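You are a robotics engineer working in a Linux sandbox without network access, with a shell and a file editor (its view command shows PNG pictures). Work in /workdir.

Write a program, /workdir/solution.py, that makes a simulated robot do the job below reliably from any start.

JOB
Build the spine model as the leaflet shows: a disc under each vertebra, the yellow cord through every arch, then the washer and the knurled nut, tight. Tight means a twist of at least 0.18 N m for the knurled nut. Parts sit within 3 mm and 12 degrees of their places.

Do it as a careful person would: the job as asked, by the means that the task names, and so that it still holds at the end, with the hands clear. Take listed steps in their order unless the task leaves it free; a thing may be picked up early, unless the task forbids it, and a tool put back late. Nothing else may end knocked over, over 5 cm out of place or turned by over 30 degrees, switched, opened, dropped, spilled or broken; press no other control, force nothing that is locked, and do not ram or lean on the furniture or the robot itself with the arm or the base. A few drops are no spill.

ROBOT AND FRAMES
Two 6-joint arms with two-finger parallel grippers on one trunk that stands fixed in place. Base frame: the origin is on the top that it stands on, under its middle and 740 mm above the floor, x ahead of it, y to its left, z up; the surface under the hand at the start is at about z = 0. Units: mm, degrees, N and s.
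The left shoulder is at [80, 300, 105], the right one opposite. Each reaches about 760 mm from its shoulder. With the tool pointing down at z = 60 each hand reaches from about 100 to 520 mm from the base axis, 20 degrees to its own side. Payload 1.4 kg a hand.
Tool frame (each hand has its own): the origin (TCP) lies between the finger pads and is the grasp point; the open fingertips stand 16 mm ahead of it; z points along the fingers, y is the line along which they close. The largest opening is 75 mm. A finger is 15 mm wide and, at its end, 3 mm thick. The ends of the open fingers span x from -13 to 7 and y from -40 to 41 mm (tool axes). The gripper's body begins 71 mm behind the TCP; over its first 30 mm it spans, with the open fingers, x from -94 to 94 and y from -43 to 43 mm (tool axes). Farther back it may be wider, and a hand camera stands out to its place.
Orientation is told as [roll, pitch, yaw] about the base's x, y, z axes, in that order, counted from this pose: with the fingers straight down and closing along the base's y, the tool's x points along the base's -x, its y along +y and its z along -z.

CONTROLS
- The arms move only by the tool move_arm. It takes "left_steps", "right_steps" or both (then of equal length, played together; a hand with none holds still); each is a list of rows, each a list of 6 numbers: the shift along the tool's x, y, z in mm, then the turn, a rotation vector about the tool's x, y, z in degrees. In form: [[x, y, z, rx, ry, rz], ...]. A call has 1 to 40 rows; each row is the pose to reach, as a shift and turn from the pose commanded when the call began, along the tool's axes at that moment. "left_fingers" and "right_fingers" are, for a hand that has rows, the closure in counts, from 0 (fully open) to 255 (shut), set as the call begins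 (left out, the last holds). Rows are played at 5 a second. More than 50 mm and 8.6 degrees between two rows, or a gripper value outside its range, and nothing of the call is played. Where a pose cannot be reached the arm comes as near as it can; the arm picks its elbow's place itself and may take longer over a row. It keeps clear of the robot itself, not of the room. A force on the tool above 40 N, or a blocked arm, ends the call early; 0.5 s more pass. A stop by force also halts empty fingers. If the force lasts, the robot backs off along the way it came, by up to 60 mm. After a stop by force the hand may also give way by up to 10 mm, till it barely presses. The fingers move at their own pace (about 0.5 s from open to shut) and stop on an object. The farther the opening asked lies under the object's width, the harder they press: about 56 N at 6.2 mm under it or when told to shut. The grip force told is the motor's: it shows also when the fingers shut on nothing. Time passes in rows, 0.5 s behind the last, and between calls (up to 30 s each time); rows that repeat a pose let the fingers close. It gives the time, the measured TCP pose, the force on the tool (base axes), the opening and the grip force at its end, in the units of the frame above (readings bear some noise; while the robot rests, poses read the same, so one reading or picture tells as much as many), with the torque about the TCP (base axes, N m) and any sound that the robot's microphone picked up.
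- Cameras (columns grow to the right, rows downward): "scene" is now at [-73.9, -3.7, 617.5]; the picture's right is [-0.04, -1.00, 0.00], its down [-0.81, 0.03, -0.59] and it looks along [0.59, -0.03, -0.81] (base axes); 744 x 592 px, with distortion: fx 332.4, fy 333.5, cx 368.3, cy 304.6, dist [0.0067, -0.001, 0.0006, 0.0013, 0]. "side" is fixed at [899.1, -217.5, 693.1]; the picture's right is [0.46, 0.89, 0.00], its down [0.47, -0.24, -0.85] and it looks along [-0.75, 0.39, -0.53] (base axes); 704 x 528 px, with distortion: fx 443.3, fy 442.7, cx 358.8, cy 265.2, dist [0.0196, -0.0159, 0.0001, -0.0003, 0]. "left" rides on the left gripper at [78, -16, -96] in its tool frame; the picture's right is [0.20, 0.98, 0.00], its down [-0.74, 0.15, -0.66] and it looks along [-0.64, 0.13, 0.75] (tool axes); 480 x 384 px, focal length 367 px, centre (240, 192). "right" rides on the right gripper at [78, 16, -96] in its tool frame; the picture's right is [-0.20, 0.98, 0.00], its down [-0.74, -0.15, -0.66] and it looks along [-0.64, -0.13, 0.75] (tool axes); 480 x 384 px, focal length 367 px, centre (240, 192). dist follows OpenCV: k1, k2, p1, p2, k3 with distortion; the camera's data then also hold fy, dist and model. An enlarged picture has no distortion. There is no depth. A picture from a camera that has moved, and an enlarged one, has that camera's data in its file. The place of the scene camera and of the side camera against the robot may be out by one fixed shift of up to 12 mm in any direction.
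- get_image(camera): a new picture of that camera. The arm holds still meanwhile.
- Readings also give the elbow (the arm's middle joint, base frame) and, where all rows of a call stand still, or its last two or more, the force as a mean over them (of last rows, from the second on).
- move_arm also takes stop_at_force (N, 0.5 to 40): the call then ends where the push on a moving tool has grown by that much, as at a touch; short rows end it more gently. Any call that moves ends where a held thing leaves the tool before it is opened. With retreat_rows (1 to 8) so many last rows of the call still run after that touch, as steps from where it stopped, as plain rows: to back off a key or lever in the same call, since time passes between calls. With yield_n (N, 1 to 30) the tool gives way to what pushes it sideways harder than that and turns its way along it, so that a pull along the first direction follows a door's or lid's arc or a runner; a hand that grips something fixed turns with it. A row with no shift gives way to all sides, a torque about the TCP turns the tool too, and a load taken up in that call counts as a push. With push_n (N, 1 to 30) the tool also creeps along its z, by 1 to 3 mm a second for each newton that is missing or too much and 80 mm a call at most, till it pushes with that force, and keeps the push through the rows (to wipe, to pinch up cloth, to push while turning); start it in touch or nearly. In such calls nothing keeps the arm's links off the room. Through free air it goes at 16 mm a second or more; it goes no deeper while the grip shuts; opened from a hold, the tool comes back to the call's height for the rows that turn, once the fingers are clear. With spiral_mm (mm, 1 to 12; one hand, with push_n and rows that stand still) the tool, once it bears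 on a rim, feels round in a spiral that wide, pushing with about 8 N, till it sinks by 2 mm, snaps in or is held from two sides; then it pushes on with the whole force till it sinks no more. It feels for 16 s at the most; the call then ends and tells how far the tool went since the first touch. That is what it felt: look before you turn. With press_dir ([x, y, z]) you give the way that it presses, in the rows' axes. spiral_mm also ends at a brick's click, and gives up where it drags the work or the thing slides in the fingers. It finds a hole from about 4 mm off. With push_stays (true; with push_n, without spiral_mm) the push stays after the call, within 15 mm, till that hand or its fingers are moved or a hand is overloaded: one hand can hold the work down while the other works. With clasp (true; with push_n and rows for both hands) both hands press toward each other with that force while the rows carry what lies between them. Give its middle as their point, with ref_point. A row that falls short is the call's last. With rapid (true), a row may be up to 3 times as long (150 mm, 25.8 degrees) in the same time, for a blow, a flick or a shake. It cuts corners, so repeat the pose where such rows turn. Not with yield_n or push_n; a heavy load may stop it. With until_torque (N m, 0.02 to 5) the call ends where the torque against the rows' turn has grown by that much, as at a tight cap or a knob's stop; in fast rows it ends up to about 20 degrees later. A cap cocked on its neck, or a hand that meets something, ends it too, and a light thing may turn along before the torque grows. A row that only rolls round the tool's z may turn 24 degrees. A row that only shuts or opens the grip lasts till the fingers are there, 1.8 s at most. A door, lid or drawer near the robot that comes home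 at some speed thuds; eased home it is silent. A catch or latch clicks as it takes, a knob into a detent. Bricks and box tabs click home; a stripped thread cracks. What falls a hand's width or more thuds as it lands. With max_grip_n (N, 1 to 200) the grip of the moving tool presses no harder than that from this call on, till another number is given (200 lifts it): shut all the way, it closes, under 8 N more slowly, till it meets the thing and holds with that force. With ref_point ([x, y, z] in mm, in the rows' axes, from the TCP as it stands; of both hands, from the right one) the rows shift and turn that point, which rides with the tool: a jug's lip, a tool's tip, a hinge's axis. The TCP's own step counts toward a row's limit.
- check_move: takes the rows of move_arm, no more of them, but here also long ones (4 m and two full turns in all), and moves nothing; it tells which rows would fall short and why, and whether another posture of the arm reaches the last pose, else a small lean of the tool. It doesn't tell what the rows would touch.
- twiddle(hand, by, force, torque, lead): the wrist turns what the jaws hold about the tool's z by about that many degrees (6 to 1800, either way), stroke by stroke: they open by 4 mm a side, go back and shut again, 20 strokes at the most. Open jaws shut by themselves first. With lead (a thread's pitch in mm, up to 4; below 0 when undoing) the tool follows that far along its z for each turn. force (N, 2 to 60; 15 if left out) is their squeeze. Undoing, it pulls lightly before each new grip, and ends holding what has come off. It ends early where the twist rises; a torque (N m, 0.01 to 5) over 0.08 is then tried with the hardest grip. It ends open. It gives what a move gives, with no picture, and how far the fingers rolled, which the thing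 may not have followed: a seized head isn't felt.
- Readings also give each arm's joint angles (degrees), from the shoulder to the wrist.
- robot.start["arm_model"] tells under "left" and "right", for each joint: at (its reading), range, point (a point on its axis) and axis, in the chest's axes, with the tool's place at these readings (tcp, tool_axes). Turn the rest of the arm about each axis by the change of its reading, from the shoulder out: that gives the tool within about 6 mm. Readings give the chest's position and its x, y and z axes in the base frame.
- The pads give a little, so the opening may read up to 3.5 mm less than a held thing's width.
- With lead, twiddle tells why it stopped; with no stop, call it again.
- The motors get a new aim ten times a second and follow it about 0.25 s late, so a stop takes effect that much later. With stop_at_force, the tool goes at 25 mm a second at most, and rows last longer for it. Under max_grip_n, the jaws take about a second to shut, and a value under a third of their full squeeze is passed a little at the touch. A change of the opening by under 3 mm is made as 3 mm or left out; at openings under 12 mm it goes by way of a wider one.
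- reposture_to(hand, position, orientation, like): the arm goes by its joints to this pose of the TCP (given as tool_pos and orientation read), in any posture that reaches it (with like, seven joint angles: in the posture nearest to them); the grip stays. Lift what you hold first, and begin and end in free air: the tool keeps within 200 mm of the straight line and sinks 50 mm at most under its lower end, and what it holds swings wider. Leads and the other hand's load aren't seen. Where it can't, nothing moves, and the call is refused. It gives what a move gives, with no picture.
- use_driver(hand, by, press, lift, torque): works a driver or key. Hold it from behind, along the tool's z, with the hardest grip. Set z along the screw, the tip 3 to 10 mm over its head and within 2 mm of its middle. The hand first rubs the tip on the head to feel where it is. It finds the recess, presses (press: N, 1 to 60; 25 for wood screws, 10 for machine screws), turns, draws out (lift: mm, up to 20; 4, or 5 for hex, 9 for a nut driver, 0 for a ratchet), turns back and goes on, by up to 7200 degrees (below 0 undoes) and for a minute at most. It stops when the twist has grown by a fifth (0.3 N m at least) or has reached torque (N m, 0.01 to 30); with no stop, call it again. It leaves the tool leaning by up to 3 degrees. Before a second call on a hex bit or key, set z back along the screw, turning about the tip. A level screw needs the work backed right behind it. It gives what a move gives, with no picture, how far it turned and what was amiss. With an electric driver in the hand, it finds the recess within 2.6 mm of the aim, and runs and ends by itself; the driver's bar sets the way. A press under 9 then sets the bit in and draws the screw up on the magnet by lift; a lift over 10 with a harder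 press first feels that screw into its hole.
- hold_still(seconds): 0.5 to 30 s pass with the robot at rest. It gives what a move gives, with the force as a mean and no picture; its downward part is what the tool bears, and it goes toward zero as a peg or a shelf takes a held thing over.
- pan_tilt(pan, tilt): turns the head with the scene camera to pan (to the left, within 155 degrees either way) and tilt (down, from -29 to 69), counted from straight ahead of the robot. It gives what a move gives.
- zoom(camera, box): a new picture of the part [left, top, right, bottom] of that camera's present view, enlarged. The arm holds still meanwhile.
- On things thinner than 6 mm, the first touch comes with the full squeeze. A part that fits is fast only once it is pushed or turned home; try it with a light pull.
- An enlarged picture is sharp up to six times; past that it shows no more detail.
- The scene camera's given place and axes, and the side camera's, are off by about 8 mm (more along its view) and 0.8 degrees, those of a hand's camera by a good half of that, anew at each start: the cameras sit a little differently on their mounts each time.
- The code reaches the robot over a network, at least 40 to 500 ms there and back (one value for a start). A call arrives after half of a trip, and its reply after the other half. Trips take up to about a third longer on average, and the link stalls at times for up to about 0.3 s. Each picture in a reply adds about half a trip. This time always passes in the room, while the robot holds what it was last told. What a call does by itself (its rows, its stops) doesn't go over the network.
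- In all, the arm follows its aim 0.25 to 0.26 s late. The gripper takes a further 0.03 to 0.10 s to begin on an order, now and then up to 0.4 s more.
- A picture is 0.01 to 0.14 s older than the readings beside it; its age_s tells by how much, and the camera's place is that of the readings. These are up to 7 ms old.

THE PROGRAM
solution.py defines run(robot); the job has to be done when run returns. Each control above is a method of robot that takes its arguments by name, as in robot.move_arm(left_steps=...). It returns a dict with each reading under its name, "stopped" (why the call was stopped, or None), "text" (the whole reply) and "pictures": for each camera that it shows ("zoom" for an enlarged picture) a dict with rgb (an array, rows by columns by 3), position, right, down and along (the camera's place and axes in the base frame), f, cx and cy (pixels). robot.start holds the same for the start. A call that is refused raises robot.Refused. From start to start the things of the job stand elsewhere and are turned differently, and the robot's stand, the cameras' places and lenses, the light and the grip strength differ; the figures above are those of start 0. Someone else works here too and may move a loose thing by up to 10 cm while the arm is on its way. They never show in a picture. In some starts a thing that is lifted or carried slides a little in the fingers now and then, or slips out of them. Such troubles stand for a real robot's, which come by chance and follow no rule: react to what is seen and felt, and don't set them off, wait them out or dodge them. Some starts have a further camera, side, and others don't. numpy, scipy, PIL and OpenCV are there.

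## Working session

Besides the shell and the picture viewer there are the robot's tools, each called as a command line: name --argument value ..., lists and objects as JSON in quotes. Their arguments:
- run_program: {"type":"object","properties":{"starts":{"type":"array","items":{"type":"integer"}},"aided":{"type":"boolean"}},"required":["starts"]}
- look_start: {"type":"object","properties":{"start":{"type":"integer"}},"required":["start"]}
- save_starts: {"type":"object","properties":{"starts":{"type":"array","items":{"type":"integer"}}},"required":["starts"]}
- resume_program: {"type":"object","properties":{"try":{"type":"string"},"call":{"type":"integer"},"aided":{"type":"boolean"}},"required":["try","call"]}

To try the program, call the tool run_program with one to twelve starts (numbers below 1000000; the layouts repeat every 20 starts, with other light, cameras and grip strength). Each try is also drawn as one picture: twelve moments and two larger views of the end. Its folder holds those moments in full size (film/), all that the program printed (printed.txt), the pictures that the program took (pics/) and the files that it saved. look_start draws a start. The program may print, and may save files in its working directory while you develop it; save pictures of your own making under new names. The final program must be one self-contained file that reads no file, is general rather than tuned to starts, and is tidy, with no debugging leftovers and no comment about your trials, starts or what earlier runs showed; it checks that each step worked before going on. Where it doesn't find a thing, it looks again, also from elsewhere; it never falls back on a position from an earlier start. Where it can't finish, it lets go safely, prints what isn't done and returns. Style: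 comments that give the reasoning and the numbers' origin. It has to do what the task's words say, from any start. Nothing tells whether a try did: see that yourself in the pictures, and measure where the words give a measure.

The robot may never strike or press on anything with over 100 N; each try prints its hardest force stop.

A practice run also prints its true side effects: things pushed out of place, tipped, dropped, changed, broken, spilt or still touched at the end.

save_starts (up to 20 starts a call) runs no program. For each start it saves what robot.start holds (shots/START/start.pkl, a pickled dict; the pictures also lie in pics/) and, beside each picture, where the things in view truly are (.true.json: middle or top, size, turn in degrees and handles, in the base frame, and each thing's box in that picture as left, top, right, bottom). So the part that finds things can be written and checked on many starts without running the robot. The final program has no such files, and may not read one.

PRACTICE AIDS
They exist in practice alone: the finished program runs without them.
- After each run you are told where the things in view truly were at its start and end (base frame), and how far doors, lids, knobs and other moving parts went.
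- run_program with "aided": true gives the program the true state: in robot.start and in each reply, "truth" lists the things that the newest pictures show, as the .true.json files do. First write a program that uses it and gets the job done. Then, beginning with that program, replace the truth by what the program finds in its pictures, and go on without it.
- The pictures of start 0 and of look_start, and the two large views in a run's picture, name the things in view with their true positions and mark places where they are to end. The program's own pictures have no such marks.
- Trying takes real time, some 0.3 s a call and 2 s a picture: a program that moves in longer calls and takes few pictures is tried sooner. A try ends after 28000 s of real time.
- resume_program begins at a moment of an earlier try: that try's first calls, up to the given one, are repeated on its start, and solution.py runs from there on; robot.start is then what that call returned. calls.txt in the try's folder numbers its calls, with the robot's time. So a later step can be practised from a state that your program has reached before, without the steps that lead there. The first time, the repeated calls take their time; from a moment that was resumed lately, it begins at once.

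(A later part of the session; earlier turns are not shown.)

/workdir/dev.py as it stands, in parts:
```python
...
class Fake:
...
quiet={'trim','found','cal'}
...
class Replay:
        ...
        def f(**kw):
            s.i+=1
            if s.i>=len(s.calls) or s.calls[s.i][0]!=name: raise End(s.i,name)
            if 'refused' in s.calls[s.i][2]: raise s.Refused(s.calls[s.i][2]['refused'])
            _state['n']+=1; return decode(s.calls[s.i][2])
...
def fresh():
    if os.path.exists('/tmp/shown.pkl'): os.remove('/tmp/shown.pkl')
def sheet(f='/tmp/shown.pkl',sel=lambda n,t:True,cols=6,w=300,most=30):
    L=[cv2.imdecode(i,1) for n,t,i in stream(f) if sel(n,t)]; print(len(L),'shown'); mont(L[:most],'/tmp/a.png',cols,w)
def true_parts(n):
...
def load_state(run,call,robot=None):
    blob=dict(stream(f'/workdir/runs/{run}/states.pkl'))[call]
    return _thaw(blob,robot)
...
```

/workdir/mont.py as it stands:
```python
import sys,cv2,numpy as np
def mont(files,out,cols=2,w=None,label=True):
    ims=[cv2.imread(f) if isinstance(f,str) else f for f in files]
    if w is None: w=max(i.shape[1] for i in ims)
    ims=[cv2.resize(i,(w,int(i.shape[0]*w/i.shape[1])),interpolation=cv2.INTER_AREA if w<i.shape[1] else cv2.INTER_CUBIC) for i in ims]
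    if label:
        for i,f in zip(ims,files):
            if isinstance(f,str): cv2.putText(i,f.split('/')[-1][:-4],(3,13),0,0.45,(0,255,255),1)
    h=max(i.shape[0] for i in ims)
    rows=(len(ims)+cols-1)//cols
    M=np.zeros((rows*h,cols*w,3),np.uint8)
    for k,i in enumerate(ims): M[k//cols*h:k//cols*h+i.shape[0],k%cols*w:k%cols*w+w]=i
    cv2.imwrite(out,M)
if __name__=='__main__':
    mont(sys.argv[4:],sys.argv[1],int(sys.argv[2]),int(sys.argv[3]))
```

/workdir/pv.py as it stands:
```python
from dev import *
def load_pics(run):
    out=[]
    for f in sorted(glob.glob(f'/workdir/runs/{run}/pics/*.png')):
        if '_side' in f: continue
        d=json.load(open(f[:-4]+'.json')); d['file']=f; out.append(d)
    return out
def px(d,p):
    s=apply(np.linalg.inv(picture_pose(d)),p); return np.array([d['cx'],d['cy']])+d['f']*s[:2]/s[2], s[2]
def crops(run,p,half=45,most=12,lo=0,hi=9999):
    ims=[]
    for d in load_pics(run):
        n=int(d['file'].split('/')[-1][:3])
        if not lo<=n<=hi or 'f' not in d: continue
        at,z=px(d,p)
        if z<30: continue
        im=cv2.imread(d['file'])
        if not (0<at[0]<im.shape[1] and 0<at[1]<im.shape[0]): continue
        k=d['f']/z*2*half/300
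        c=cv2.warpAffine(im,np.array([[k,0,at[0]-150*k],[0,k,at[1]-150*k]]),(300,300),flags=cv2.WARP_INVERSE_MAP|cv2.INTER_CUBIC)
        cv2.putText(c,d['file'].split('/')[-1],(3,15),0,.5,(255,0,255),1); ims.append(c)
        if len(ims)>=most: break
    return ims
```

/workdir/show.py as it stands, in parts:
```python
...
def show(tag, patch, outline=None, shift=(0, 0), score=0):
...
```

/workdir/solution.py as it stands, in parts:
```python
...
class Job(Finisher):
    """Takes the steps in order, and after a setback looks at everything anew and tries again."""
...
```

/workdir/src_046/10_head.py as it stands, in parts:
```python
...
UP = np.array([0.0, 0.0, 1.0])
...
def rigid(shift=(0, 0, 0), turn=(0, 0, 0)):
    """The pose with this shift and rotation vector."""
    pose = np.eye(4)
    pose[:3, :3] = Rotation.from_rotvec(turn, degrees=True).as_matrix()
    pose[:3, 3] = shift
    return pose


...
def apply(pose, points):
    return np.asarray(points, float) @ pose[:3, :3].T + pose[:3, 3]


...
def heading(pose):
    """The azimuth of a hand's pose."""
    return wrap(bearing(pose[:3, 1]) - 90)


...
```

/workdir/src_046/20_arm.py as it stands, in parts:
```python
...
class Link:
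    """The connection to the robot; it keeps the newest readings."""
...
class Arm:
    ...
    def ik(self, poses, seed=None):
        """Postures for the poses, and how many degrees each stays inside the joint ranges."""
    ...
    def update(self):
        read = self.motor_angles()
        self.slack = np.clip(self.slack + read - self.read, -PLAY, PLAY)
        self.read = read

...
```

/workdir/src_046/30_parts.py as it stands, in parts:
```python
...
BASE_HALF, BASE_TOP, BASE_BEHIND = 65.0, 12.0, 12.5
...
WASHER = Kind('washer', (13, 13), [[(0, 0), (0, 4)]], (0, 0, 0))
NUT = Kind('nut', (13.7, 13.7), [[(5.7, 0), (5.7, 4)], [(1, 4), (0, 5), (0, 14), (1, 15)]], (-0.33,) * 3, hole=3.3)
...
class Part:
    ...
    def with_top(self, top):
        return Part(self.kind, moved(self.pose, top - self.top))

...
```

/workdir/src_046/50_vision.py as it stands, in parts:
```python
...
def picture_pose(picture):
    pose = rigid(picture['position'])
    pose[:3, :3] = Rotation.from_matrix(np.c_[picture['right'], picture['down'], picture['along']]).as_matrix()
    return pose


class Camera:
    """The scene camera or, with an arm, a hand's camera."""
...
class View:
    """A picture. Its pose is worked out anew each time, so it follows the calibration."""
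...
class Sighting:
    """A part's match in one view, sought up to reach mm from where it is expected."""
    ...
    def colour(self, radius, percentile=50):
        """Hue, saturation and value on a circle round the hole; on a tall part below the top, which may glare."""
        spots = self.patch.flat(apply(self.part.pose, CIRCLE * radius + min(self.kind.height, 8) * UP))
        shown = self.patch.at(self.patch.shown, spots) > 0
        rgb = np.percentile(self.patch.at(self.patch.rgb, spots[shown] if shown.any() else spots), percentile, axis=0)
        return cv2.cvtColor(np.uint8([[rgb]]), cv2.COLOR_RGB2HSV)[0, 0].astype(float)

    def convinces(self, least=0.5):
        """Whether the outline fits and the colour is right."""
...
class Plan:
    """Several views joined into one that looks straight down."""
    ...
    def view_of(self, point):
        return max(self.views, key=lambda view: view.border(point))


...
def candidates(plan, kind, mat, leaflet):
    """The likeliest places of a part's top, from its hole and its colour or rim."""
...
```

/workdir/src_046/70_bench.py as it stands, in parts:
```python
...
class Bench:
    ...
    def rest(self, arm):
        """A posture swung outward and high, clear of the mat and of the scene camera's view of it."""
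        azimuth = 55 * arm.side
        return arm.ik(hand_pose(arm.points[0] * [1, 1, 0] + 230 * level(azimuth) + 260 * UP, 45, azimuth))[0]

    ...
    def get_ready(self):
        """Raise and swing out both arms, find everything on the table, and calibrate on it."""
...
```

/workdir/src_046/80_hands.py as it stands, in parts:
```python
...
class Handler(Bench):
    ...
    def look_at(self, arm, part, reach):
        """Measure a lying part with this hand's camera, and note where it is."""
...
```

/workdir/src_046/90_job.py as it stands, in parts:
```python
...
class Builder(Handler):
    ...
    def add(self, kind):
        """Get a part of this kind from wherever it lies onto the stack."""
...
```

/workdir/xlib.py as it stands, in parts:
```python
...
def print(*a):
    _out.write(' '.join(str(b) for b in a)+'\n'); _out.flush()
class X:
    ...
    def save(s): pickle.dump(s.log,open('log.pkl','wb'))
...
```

View /tmp/a.png

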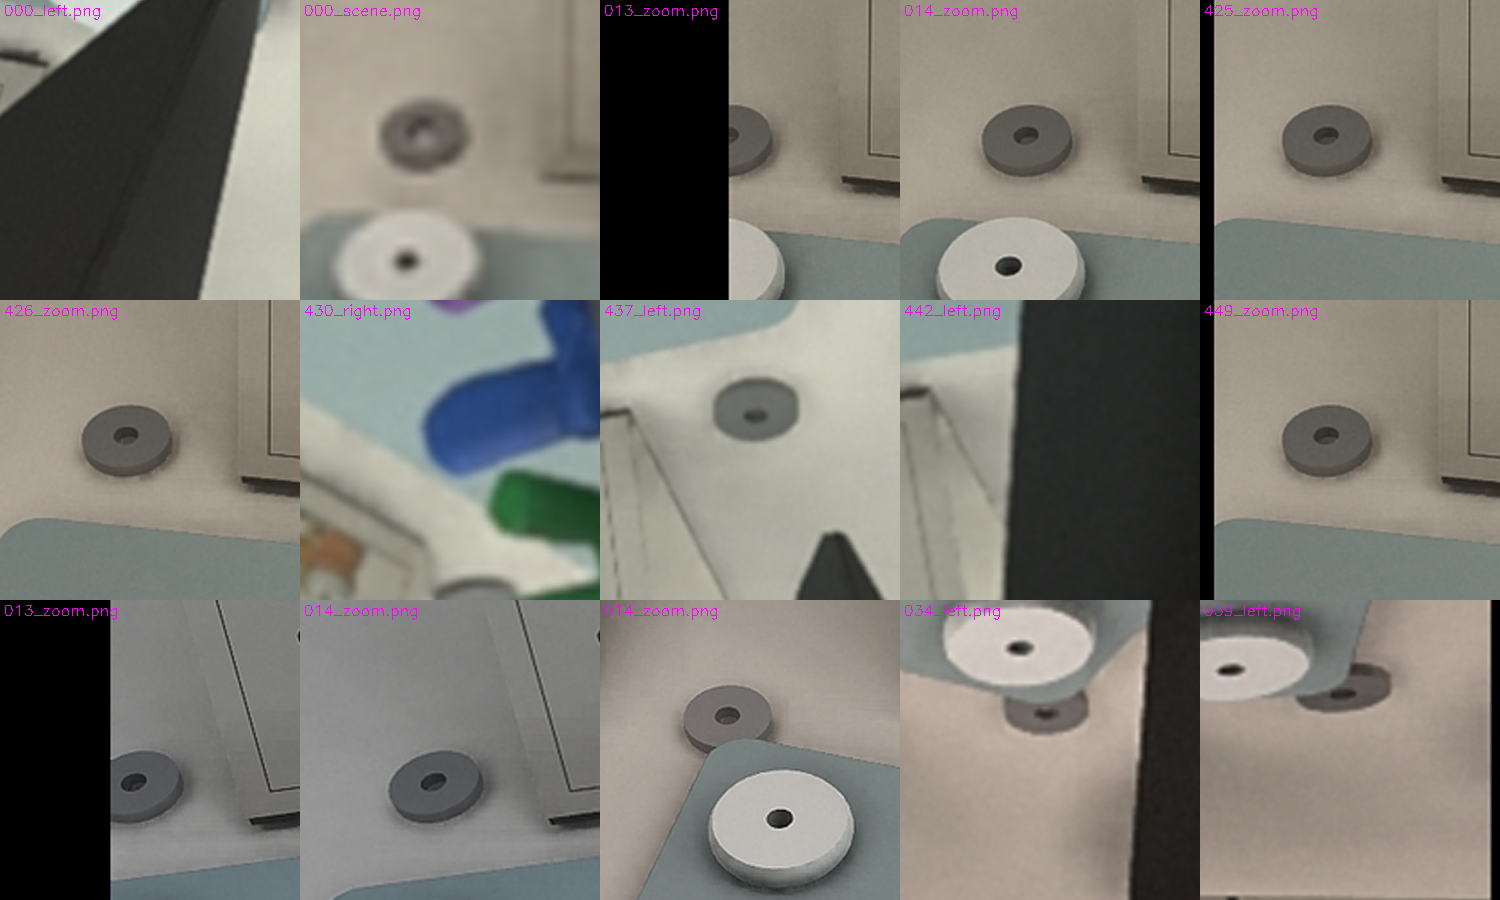

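```bash
cd /workdir && cat >> pv.py <<'E'
def pic(d): return {**d,'rgb':cv2.imread(d['file'])[:,:,::-1].copy()}
class Done(BaseException): pass
def scene_job(run,layout):
    """job after the first survey, from the saved pictures"""
    P=load_pics(run); r=Fake(layout); r.start['pictures']['scene']=pic(next(d for d in P if '000_scene' in d['file']))
    Z=iter([d for d in P if 'zoom' in d['file']])
    r.zoom=lambda **kw:{'pictures':{'zoom':pic(next(Z))}}
    J=Job(r)
    for a in J.arms: a.read=J.rest(a); a.aim=a.q; a.follow=lambda *x,**k:None
    def cal(s,v): J.sightings=s; raise Done
    J.calibrate=cal; ov=J.overview
    def overview(): J.plan=ov(); return J.plan
    J.overview=overview
    try: J.get_ready()
    except Done: pass
    return J
E
python3 - <<'E'
from pv import *
import dev; dev.quiet.clear(); fresh()
J=scene_job('046_start150',10)
print(J.leaflet[:3,3], apply(np.linalg.inv(J.leaflet),[554,217,4]))
print(candidates(J.plan,WASHER,J.mat,J.leaflet)[:8])
s=Sighting(J.plan.view_of(np.array([554,217,4.])),Part(WASHER,rigid([558,222,0])),12,1.2)
print(s.score,s.part.place,s.colour(9),s.colour(19,80),s.convinces())
sheet(sel=lambda n,t:'leaf' in t or 'wash' in t)
E
```

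```text
[0] mat 0.57 [345.83 -18.55  10.02] -3.70 [ 184.39   -0.13  -10.      0.   -305.      0.  ]
[0] base 0.52 [331.23 -15.26  16.  ] cord [0.84 0.24 0.52 0.13]
[0] found purple vertebra 0.70 [ 399.01 -237.15   10.  ] 6.00 0.00
[0] found blue vertebra 0.77 [385.97 110.85  10.  ] -13.50 0.00
[0] found green vertebra 0.74 [ 241.14 -152.75   10.  ] 1.50 0.00
[0] found orange vertebra 0.77 [261.13 282.73   4.79] -98.29 16.79
[0] found red vertebra 0.77 [ 354.55 -139.24   10.  ] -10.50 0.00
[0] found disc 0.92 [289.27 122.27  10.  ] 0.00 0.00
[0] found disc 0.92 [ 246.87 -249.19   10.  ] 0.00 0.00
[0] found disc 0.91 [394.62 231.21  10.  ] 0.00 0.00
[0] found disc 0.89 [490.72 214.73  10.  ] 0.00 0.00
[0] found disc 0.88 [ 324.34 -286.53   10.  ] 0.00 0.00
[0] found nut 0.77 [546.38 220.61   0.  ] 0.00 0.00
[529.82 -30.58   0.02] [  8.15 248.62   3.98]
[[ 498.02  -75.74   14.13]
 [ 546.59  220.5    14.21]
 [ 269.22  296.15   13.81]
 [ 239.29  281.01   13.77]
 [ 436.79 -235.04   14.05]
 [ 368.35 -144.37   13.95]
 [ 248.87 -250.95   13.78]
 [ 327.05 -288.57   13.89]]
0.8608498573303223 [557.26 224.28   0.03] [17. 24. 94.] [ 18.  36. 161.] True
5 shown
```

View /tmp/a.png

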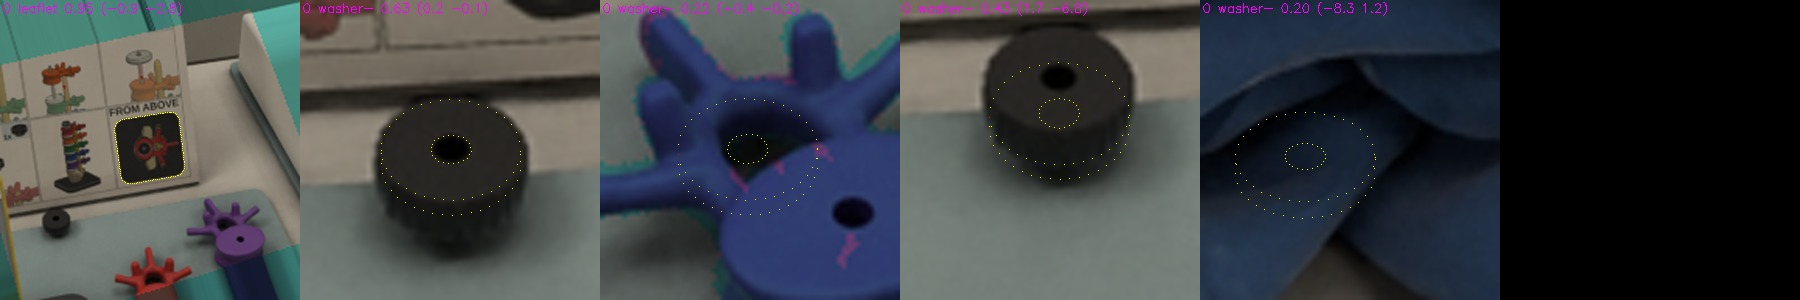

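```bash
cd /workdir && cat > t34.py <<'E'
from pv import *
import sys
seen=set(); rows=[]
for run in sorted(glob.glob('runs/03[3-9]_start*')+glob.glob('runs/04*_start*'))[::-1]:
    run=run.split('/')[1]; s=int(run.split('start')[1])
    if s in seen or not os.path.exists(f'runs/{run}/pics/000_scene.json'): continue
    Z=sorted(glob.glob(f'runs/{run}/pics/*zoom.png'))[:6]
    if len(Z)<6 or int(Z[5].split('/')[-1][:3])>20: continue
    seen.add(s)
    def P(f): d=json.load(open(f[:-4]+'.json')); d['file']=f; return pic(d)
    r=Fake(s%20); r.start['pictures']['scene']=P(f'runs/{run}/pics/000_scene.png')
    cam=Camera(Link(r),'scene'); plan=Plan([View(cam,P(f)) for f in Z]); row=[s]
    for true in (NUT,WASHER):
        c=next(t[1] for t in true_parts(s) if t[0] is true); top=c+true.height/2*UP
        v=plan.view_of(top)
        own=Sighting(v,Part(true,np.eye(4)).with_top(top),22,1.2); top=own.part.top
        for kind in (NUT,WASHER):
            g=Sighting(v,Part(kind,np.eye(4)).with_top(top),8,1.2)
            row+=[g.score,g.colour(9)[2]/g.colour(kind.radius+6,80)[2]]
    rows.append(row)
R=np.array(rows); np.save('/tmp/nw.npy',R); print(len(R))
names='nut-as-nut ratio nut-as-washer ratio washer-as-nut ratio washer-as-washer ratio'.split()
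for k,n in enumerate(names): print(n,np.percentile(R[:,k+1],[0,2,10,50,90,98,100]))
print('nut margin',np.sort(R[:,1]-R[:,3])[:8],'washer margin',np.sort(R[:,7]-R[:,5])[:8])
print(R[np.argsort(R[:,6])[:8]]); print(R[np.argsort(-R[:,2])[:6]])
E
time python3 t34.py
```

```text
88
nut-as-nut [0.21 0.26 0.33 0.81 0.85 0.87 0.88]
ratio [0.21 0.22 0.23 0.31 0.69 0.8  0.83]
nut-as-washer [0.24 0.26 0.32 0.71 0.75 0.76 0.78]
ratio [0.27 0.27 0.28 0.32 0.62 0.75 0.88]
washer-as-nut [0.08 0.55 0.66 0.73 0.77 0.78 0.79]
ratio [0.5  0.53 0.65 0.82 0.93 0.97 1.01]
washer-as-washer [0.18 0.57 0.74 0.77 0.8  0.85 0.87]
ratio [0.58 0.59 0.66 0.84 0.95 0.99 1.02]
nut margin [-0.06 -0.02 -0.01 -0.01 -0.01  0.    0.    0.01] washer margin [-0.02 -0.   -0.    0.    0.01  0.01  0.02  0.02]
[[ 56.     0.82   0.27   0.72   0.34   0.72   0.5    0.82   0.65]
 [156.     0.82   0.31   0.73   0.31   0.77   0.52   0.85   0.63]
 [ 76.     0.81   0.32   0.72   0.34   0.74   0.53   0.82   0.63]
 [ 30.     0.71   0.23   0.63   0.3    0.75   0.54   0.83   0.63]
 [116.     0.83   0.32   0.74   0.32   0.72   0.54   0.78   0.59]
 [150.     0.69   0.21   0.64   0.29   0.78   0.55   0.86   0.58]
 [ 70.     0.72   0.23   0.65   0.29   0.79   0.56   0.87   0.59]
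 [110.     0.74   0.24   0.67   0.33   0.75   0.57   0.82   0.71]]
[[100.     0.27   0.83   0.28   0.74   0.71   0.84   0.77   0.83]
 [ 36.     0.34   0.82   0.3    0.88   0.08   0.91   0.18   0.91]
 [ 60.     0.29   0.79   0.25   0.77   0.77   0.73   0.79   0.74]
 [114.     0.28   0.75   0.28   0.65   0.65   0.66   0.69   0.64]
 [ 34.     0.29   0.74   0.28   0.67   0.33   1.01   0.37   0.99]
 [ 94.     0.31   0.72   0.31   0.65   0.66   0.75   0.65   0.72]]
real	0m14.378s
user	0m11.843s
sys	0m0.515s
```

```bash
cd /workdir && python3 - <<'E'
from pv import *
F=[d['file'] for d in load_pics('046_start154') if 385<=int(d['file'].split('/')[-1][:3])<=475]
print([f.split('/')[-1][:-4] for f in F])
G=[d['file'] for d in load_pics('046_start154') if 385<=int(d['file'].split('/')[-1][:3])<=475 and d['position'][2]<560]
mont(G[:24],'/tmp/a.png',6,260)
E
```

```text
['385_zoom', '388_zoom', '397_zoom', '400_zoom', '402_zoom', '403_zoom', '405_zoom', '406_zoom', '408_zoom', '409_zoom', '417_zoom', '420_zoom', '432_zoom', '433_zoom', '434_zoom', '435_zoom', '436_zoom', '437_zoom', '440_zoom', '443_zoom', '444_zoom', '445_zoom', '446_zoom', '448_zoom', '449_zoom', '452_zoom', '455_zoom', '456_zoom', '457_zoom', '458_zoom', '459_zoom', '460_zoom', '463_zoom', '473_zoom', '475_zoom']
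```

View /tmp/a.png

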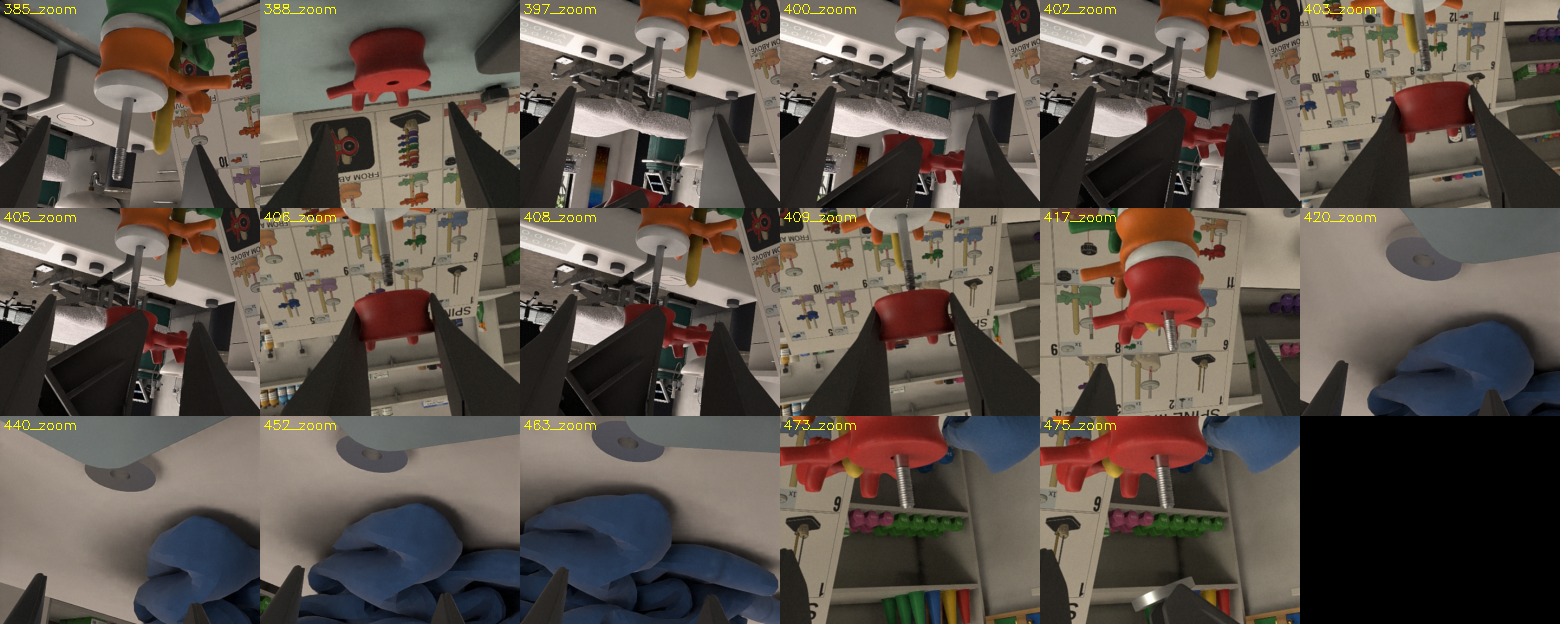

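```bash
cd /workdir && python3 - <<'E'
from pv import *
D=[d for d in load_pics('046_start154') if 475<=int(d['file'].split('/')[-1][:3])<=495 and d['position'][2]<560]
r=Fake(14); J=Job(r)
for d in D:
    o=[]
    for a in J.arms:
        T=picture_pose(d)@np.linalg.inv(J.eyes[a].local); q,room=a.ik(T)
        o.append((a.name,T[:3,3],round(np.degrees(np.arccos(-T[2,2]))),round(heading(T)),q,round(room)))
    print(d['file'][-12:],*max(o,key=lambda x:x[-1]))
print(J.arms[0].range.T)
mont([d['file'] for d in D],'/tmp/a.png',5,300)
E
sed -n 1,400p runs/046_start160/calls.txt >/dev/null; tail -330 runs/046_start160/calls.txt | awk '{printf "%s:%s:%s ", $1, int($2), substr($4,1,1)}'
```

```text
475_zoom.png right [216.76 -88.63 288.68] 44 53 [ 54.8  -21.79  90.97  67.33  92.39   0.85] 21
477_zoom.png right [216.76 -88.63 288.68] 44 53 [ 54.8  -21.79  90.97  67.33  92.39   0.85] 21
478_zoom.png left [307.73  31.72 271.22] 43 -60 [ 44.3   -2.11  80.07  60.31  80.04 -12.85] 28
480_zoom.png right [216.76 -88.63 288.68] 44 53 [ 54.8  -21.79  90.97  67.33  92.39   0.85] 21
481_zoom.png left [304.29  26.21 268.59] 29 -61 [ 46.44  13.99  56.01  82.37  82.68 -12.48] 6
[[-148.  -88.    2.  -88.    2. -118.]
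 [ 173.  118.  175.   88.  178.  118.]]
451:929:m 452:931:m 453:931:z 454:937:m 455:942:m 456:943:z 457:943:z 458:944:z 459:944:z 460:945:z 461:945:z 462:952:m 463:952:g 464:955:m 465:958:m 466:958:z 467:960:m 468:962:m 469:963:m 470:967:m 471:969:m 472:976:m 473:981:m 474:982:z 475:984:m 476:984:z 477:986:m 478:987:z 479:987:z 480:989:m 481:989:z 482:990:z 483:992:m 484:994:m 485:996:m 486:998:m 487:1000:m 488:1000:z 489:1003:m 490:1006:m 491:1007:m 492:1009:m 493:1010:h 494:1012:h 495:1013:h 496:1014:h 497:1017:m 498:1021:m 499:1023:h 500:1024:h 501:1026:h 502:1027:h 503:1028:m 504:1032:m 505:1034:m 506:1037:m 507:1037:z 508:1041:m 509:1041:z 510:1045:m 511:1045:z 512:1046:m 513:1049:m 514:1054:m 515:1056:m 516:1061:m 517:1064:m 518:1069:m 519:1071:m 520:1076:m 521:1079:m 522:1084:m 523:1086:m 524:1091:m 525:1094:m 526:1099:m 527:1100:m 528:1106:m 529:1108:m 530:1114:m 531:1115:m 532:1121:m 533:1123:m 534:1129:m 535:1130:m 536:1136:m 537:1138:m 538:1144:m 539:1145:m 540:1151:m 541:1153:m 542:1159:m 543:1161:m 544:1166:m 545:1168:m 546:1174:m 547:1176:m 548:1181:m 549:1184:m 550:1189:m 551:1191:m 552:1196:m 553:1199:m 554:1204:m 555:1205:m 556:1211:m 557:1213:m 558:1219:m 559:1220:m 560:1225:m 561:1228:m 562:1234:m 563:1235:m 564:1241:m 565:1243:m 566:1248:m 567:1250:m 568:1255:m 569:1258:m 570:1263:m 571:1265:m 572:1270:m 573:1273:m 574:1278:m 575:1280:m 576:1285:m 577:1288:m 578:1293:m 579:1295:m 580:1300:m 581:1302:m 582:1303:h 583:1305:h 584:1306:h 585:1307:h 586:1309:m 587:1311:m 588:1313:m 589:1314:h 590:1316:h 591:1317:h 592:1318:h 593:1320:m 594:1321:h 595:1323:h 596:1324:h 597:1325:h 598:1327:m 599:1328:h 600:1330:h 601:1331:h 602:1332:h 603:1334:m 604:1335:h 605:1337:h 606:1338:h 607:1339:h 608:1341:m 609:1342:h 610:1344:h 611:1345:h 612:1346:h 613:1348:m 614:1349:h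 615:1351:h 616:1352:h 617:1353:h 618:1355:m 619:1356:h 620:1358:h 621:1359:h 622:1360:h 623:1362:m 624:1363:h 625:1365:h 626:1366:h 627:1367:h 628:1369:m 629:1371:m 630:1372:h 631:1374:h 632:1375:h 633:1377:h 634:1378:m 635:1379:h 636:1381:h 637:1382:h 638:1384:h 639:1385:m 640:1386:h 641:1388:h 642:1389:h 643:1390:h 644:1392:m 645:1394:h 646:1395:h 647:1396:h 648:1398:h 649:1399:m 650:1401:h 651:1402:h 652:1404:h 653:1405:h 654:1407:m 655:1408:h 656:1409:h 657:1411:h 658:1412:h 659:1414:m 660:1415:h 661:1416:h 662:1418:h 663:1419:h 664:1421:m 665:1426:m 666:1428:m 667:1429:h 668:1431:h 669:1432:h 670:1433:h 671:1435:m 672:1437:m 673:1438:h 674:1439:h 675:1441:h 676:1442:h 677:1444:m 678:1445:h 679:1446:h 680:1448:h 681:1449:h 682:1451:m 683:1452:m 684:1454:m 685:1455:h 686:1456:h 687:1458:h 688:1459:h 689:1461:m 690:1462:h 691:1463:h 692:1465:h 693:1466:h 694:1468:m 695:1469:h 696:1470:h 697:1472:h 698:1473:h 699:1475:m 700:1476:h 701:1478:h 702:1479:h 703:1480:h 704:1482:m 705:1486:m 706:1486:z 707:1489:m 708:1490:z 709:1493:m 710:1494:z 711:1495:m 712:1499:m 713:1501:m 714:1503:m 715:1508:m 716:1513:m 717:1514:z 718:1514:z 719:1515:z 720:1515:z 721:1516:z 722:1517:z 723:1519:m 724:1525:m 725:1527:m 726:1528:m 727:1530:h 728:1531:h 729:1533:h 730:1534:h 731:1536:m 732:1540:m 733:1542:h 734:1543:h 735:1544:h 736:1546:h 737:1547:m 738:1553:m 739:1555:m 740:1558:m 741:1559:z 742:1562:m 743:1562:z 744:1566:m 745:1566:z 746:1567:m 747:1569:m 748:1571:h 749:1572:h 750:1573:h 751:1575:h 752:1576:m 753:1578:m 754:1580:h 755:1581:h 756:1582:h 757:1584:h 758:1586:m 759:1587:h 760:1588:h 761:1590:h 762:1591:h 763:1593:m 764:1594:h 765:1595:h 766:1597:h 767:1598:h 768:1600:m 769:1604:m 770:1604:z 771:1607:m 772:1608:z 773:1611:m 774:1612:z 775:1613:m 776:1617:m 777:1619:m 778:1621:m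 779:1627:m 780:1632:m 
```

View /tmp/a.png

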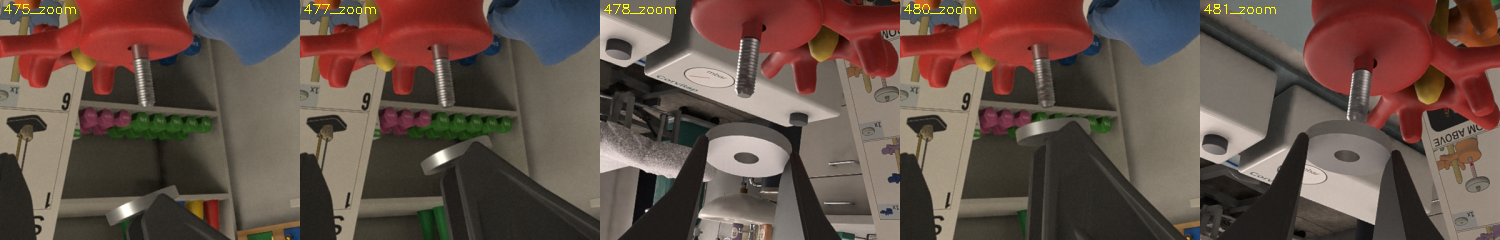

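```bash
cd /workdir && cat > t35.py <<'E'
from dev import *
import dev,sys
dev.log=lambda *a:None
class Stop(BaseException): pass
orig=Sighting.convinces
def conv(s,least=0.5):
    h,sat,v=s.colour(9); res.append((s.kind.name,round(float(s.score),2),round(v/s.colour(s.kind.radius+6,80)[2],2),int(sat))); raise Stop
Sighting.convinces=conv
for run in sorted(glob.glob('runs/045_start*')+glob.glob('runs/037_start*')):
    run=run.split('/')[1]; res=[]
    lines=[l for l in open(f'runs/{run}/out.txt').read().splitlines() if ' trim ' not in l]
    num=lambda l:int(l[1:].split()[0])
    R=Replay(run); R.calls=[c for c in R.calls if 'refused' not in c[2]]
    for kind in (WASHER,NUT):
        for i,l in enumerate(lines):
            if f'] look {kind.name}' in l:
                ck=num([x for x in lines[:i] if 'checkpoint' in x][-1]); J=load_state(run,ck,R); n=num(l)
                arm=next(a for a in J.arms if a.name==R.calls[n][1]['camera'])
                J.link.reply={**J.link.reply,**R.calls[n-1][2]}
                for a in J.arms: a.update()
                R.i=n-1; P=[p for p in J.loose if p.kind is kind]
                try: P and J.look_at(arm,P[0],12)
                except Stop: pass
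                break
    st=[l for l in lines if '] steady' in l][-1]; J=load_state(run,num([l for l in lines if 'checkpoint' in l][-1]),R)
    a=next(a for a in J.arms if a.name==st.split()[3]); tip=apply(np.linalg.inv(J.stand),apply(a.pose,[7,0,16]))-[BASE_BEHIND,0,0]
    print(run,res,a.name,tip.round(),st.split(']')[-2][-26:])
R=np.load('/tmp/nw.npy'); g=R[R[:,1]>0.55]; print('scene nut ratio',len(g),np.sort(g[:,2])[[0,-5,-4,-3,-2,-1]],'as washer',np.sort(g[:,4])[-4:])
E
time python3 t35.py
python3 - <<'E'
from pv import *
r=Fake(14); J=Job(r); cam=Camera(J.link,'scene'); fresh()
for d in load_pics('046_start154'):
    if d['file'][-12:-9] in ('420','440','452','463'):
        v=View(cam,pic(d)); 
        s=Sighting(v,Part(WASHER,rigid([496,283,0])),30,1.5)
        best=max((Sighting(v,s.part.with_top(s.patch.eye+k*(s.part.top-s.patch.eye)),6,1.5) for k in (.85,.9,.95,1,1.05,1.1,1.15)),key=lambda s:s.score)
        print(d['file'][-12:],s.score,best.score,best.colour(9),best.colour(19,80)); show('w',best)
sheet()
E
```

```text
037_start100 [('washer', 0.73, np.float64(0.65), 34)] left [-38.  50.  13.]  1.05 [0.1, -0.7, 14.3
037_start101 [('washer', 0.77, np.float64(0.82), 57), ('nut', 0.76, np.float64(0.21), 33)] right [-51. -35.  14.]  1.45 [-0.2, 0.3, 13.5
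037_start102 [('washer', 0.74, np.float64(0.75), 15), ('nut', 0.7, np.float64(0.25), 15)] right [-35. -51.  13.]  0.97 [-0.3, 0.9, 11.6
037_start104 [('washer', 0.76, np.float64(0.84), 35), ('nut', 0.71, np.float64(0.23), 28)] left [-34. -49.  14.]  1.02 [1.3, 0.4, 14.3
037_start107 [('washer', 0.66, np.float64(0.82), 20), ('nut', 0.71, np.float64(0.22), 16)] right [-33. -51.  14.]  1.32 [0.1, 0.5, 12.1
037_start109 [('washer', 0.75, np.float64(0.76), 10), ('nut', 0.7, np.float64(0.22), 25)] right [-35. -49.  15.]  1.50 [-0.9, -0.5, 12.4
037_start110 [('washer', 0.69, np.float64(0.6), 23), ('nut', 0.7, np.float64(0.23), 20)] right [-39. -49.  16.]  0.92 [-1.2, -1.2, 12.3
037_start113 [('washer', 0.77, np.float64(0.8), 42), ('nut', 0.72, np.float64(0.21), 20)] right [-37. -50.  14.]  0.77 [-1.6, -0.1, 12.4
037_start114 [('washer', 0.46, np.float64(0.52), 15)] right [-36. -48.  14.]  1.25 [1.7, 1.3, 12.9
037_start116 [('washer', 0.72, np.float64(0.69), 31), ('nut', 0.63, np.float64(0.24), 18)] right [-36. -51.  13.]  1.30 [0.4, -0.6, 12.7
037_start117 [('washer', 0.75, np.float64(0.81), 34), ('nut', 0.72, np.float64(0.27), 17)] left [-37.  50.  15.]  1.12 [0.4, -0.5, 12.2
037_start118 [('washer', 0.73, np.float64(0.79), 59)] right [-34. -50.  12.]  0.85 [-0.8, -1.9, 13.3
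045_start120 [('washer', 0.72, np.float64(0.64), 44), ('nut', 0.78, np.float64(0.19), 10)] left [-37.  51.  14.]  1.10 [-0.3, -1.0, 13.4
045_start121 [('washer', 0.81, np.float64(0.76), 44), ('nut', 0.75, np.float64(0.21), 26)] right [-53. -34.  14.]  1.18 [-0.5, -0.3, 13.9
045_start122 [('washer', 0.73, np.float64(0.75), 22), ('nut', 0.68, np.float64(0.22), 9)] right [-33. -53.  13.]  0.88 [-0.6, -0.1, 14.3
045_start123 [('washer', 0.79, np.float64(0.76), 39), ('nut', 0.69, np.float64(0.23), 21)] right [-37. -48.  15.]  0.90 [1.5, 0.3, 11.7
045_start125 [('washer', 0.8, np.float64(0.84), 32), ('nut', 0.71, np.float64(0.23), 16)] right [-32. -54.  13.]  1.38 [-0.1, -0.2, 14.0
045_start126 [('washer', 0.81, np.float64(0.82), 36), ('nut', 0.71, np.float64(0.17), 16)] right [-33. -53.  14.]  1.02 [1.1, 0.4, 12.8
045_start128 [('washer', 0.71, np.float64(0.73), 27), ('nut', 0.71, np.float64(0.2), 68)] right [-35. -50.  14.]  1.17 [-1.2, 0.2, 13.4
045_start131 [('washer', 0.78, np.float64(0.84), 30), ('nut', 0.68, np.float64(0.28), 12)] right [-36. -52.  14.]  1.45 [0.8, -0.4, 13.3
045_start132 [('washer', 0.79, np.float64(0.75), 14), ('nut', 0.74, np.float64(0.2), 20)] left [-35.  51.  13.]  1.12 [0.3, -0.6, 13.2
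045_start135 [('washer', 0.72, np.float64(0.85), 44), ('nut', 0.68, np.float64(0.21), 19)] right [-33. -52.  13.]  0.78 [0.1, 0.4, 12.1
045_start138 [('washer', 0.76, np.float64(0.77), 32), ('nut', 0.79, np.float64(0.23), 21)] right [-33. -49.  13.]  0.95 [-1.7, 0.3, 11.3
045_start139 [('washer', 0.77, np.float64(0.62), 14), ('nut', 0.73, np.float64(0.17), 17)] right [-52. -36.  13.]  0.80 [0.0, -0.1, 11.8
scene nut ratio 76 [0.21 0.36 0.36 0.37 0.38 0.39] as washer [0.35 0.35 0.36 0.36]
420_zoom.png 0.49884840846061707 0.5263176560401917 [150.  12.  86.] [ 13.  40. 159.]
440_zoom.png 0.41227060556411743 0.4306267499923706 [ 5. 18. 84.] [ 14.  39. 162.]
452_zoom.png 0.4557103216648102 0.33553630113601685 [110.  86.  71.] [116.  72.  88.]
463_zoom.png 0.6472590018389112 0.629174933802264 [128.  24.  84.] [ 13.  38. 155.]
4 shown
real	0m3.182s
user	0m1.682s
sys	0m0.220s
```

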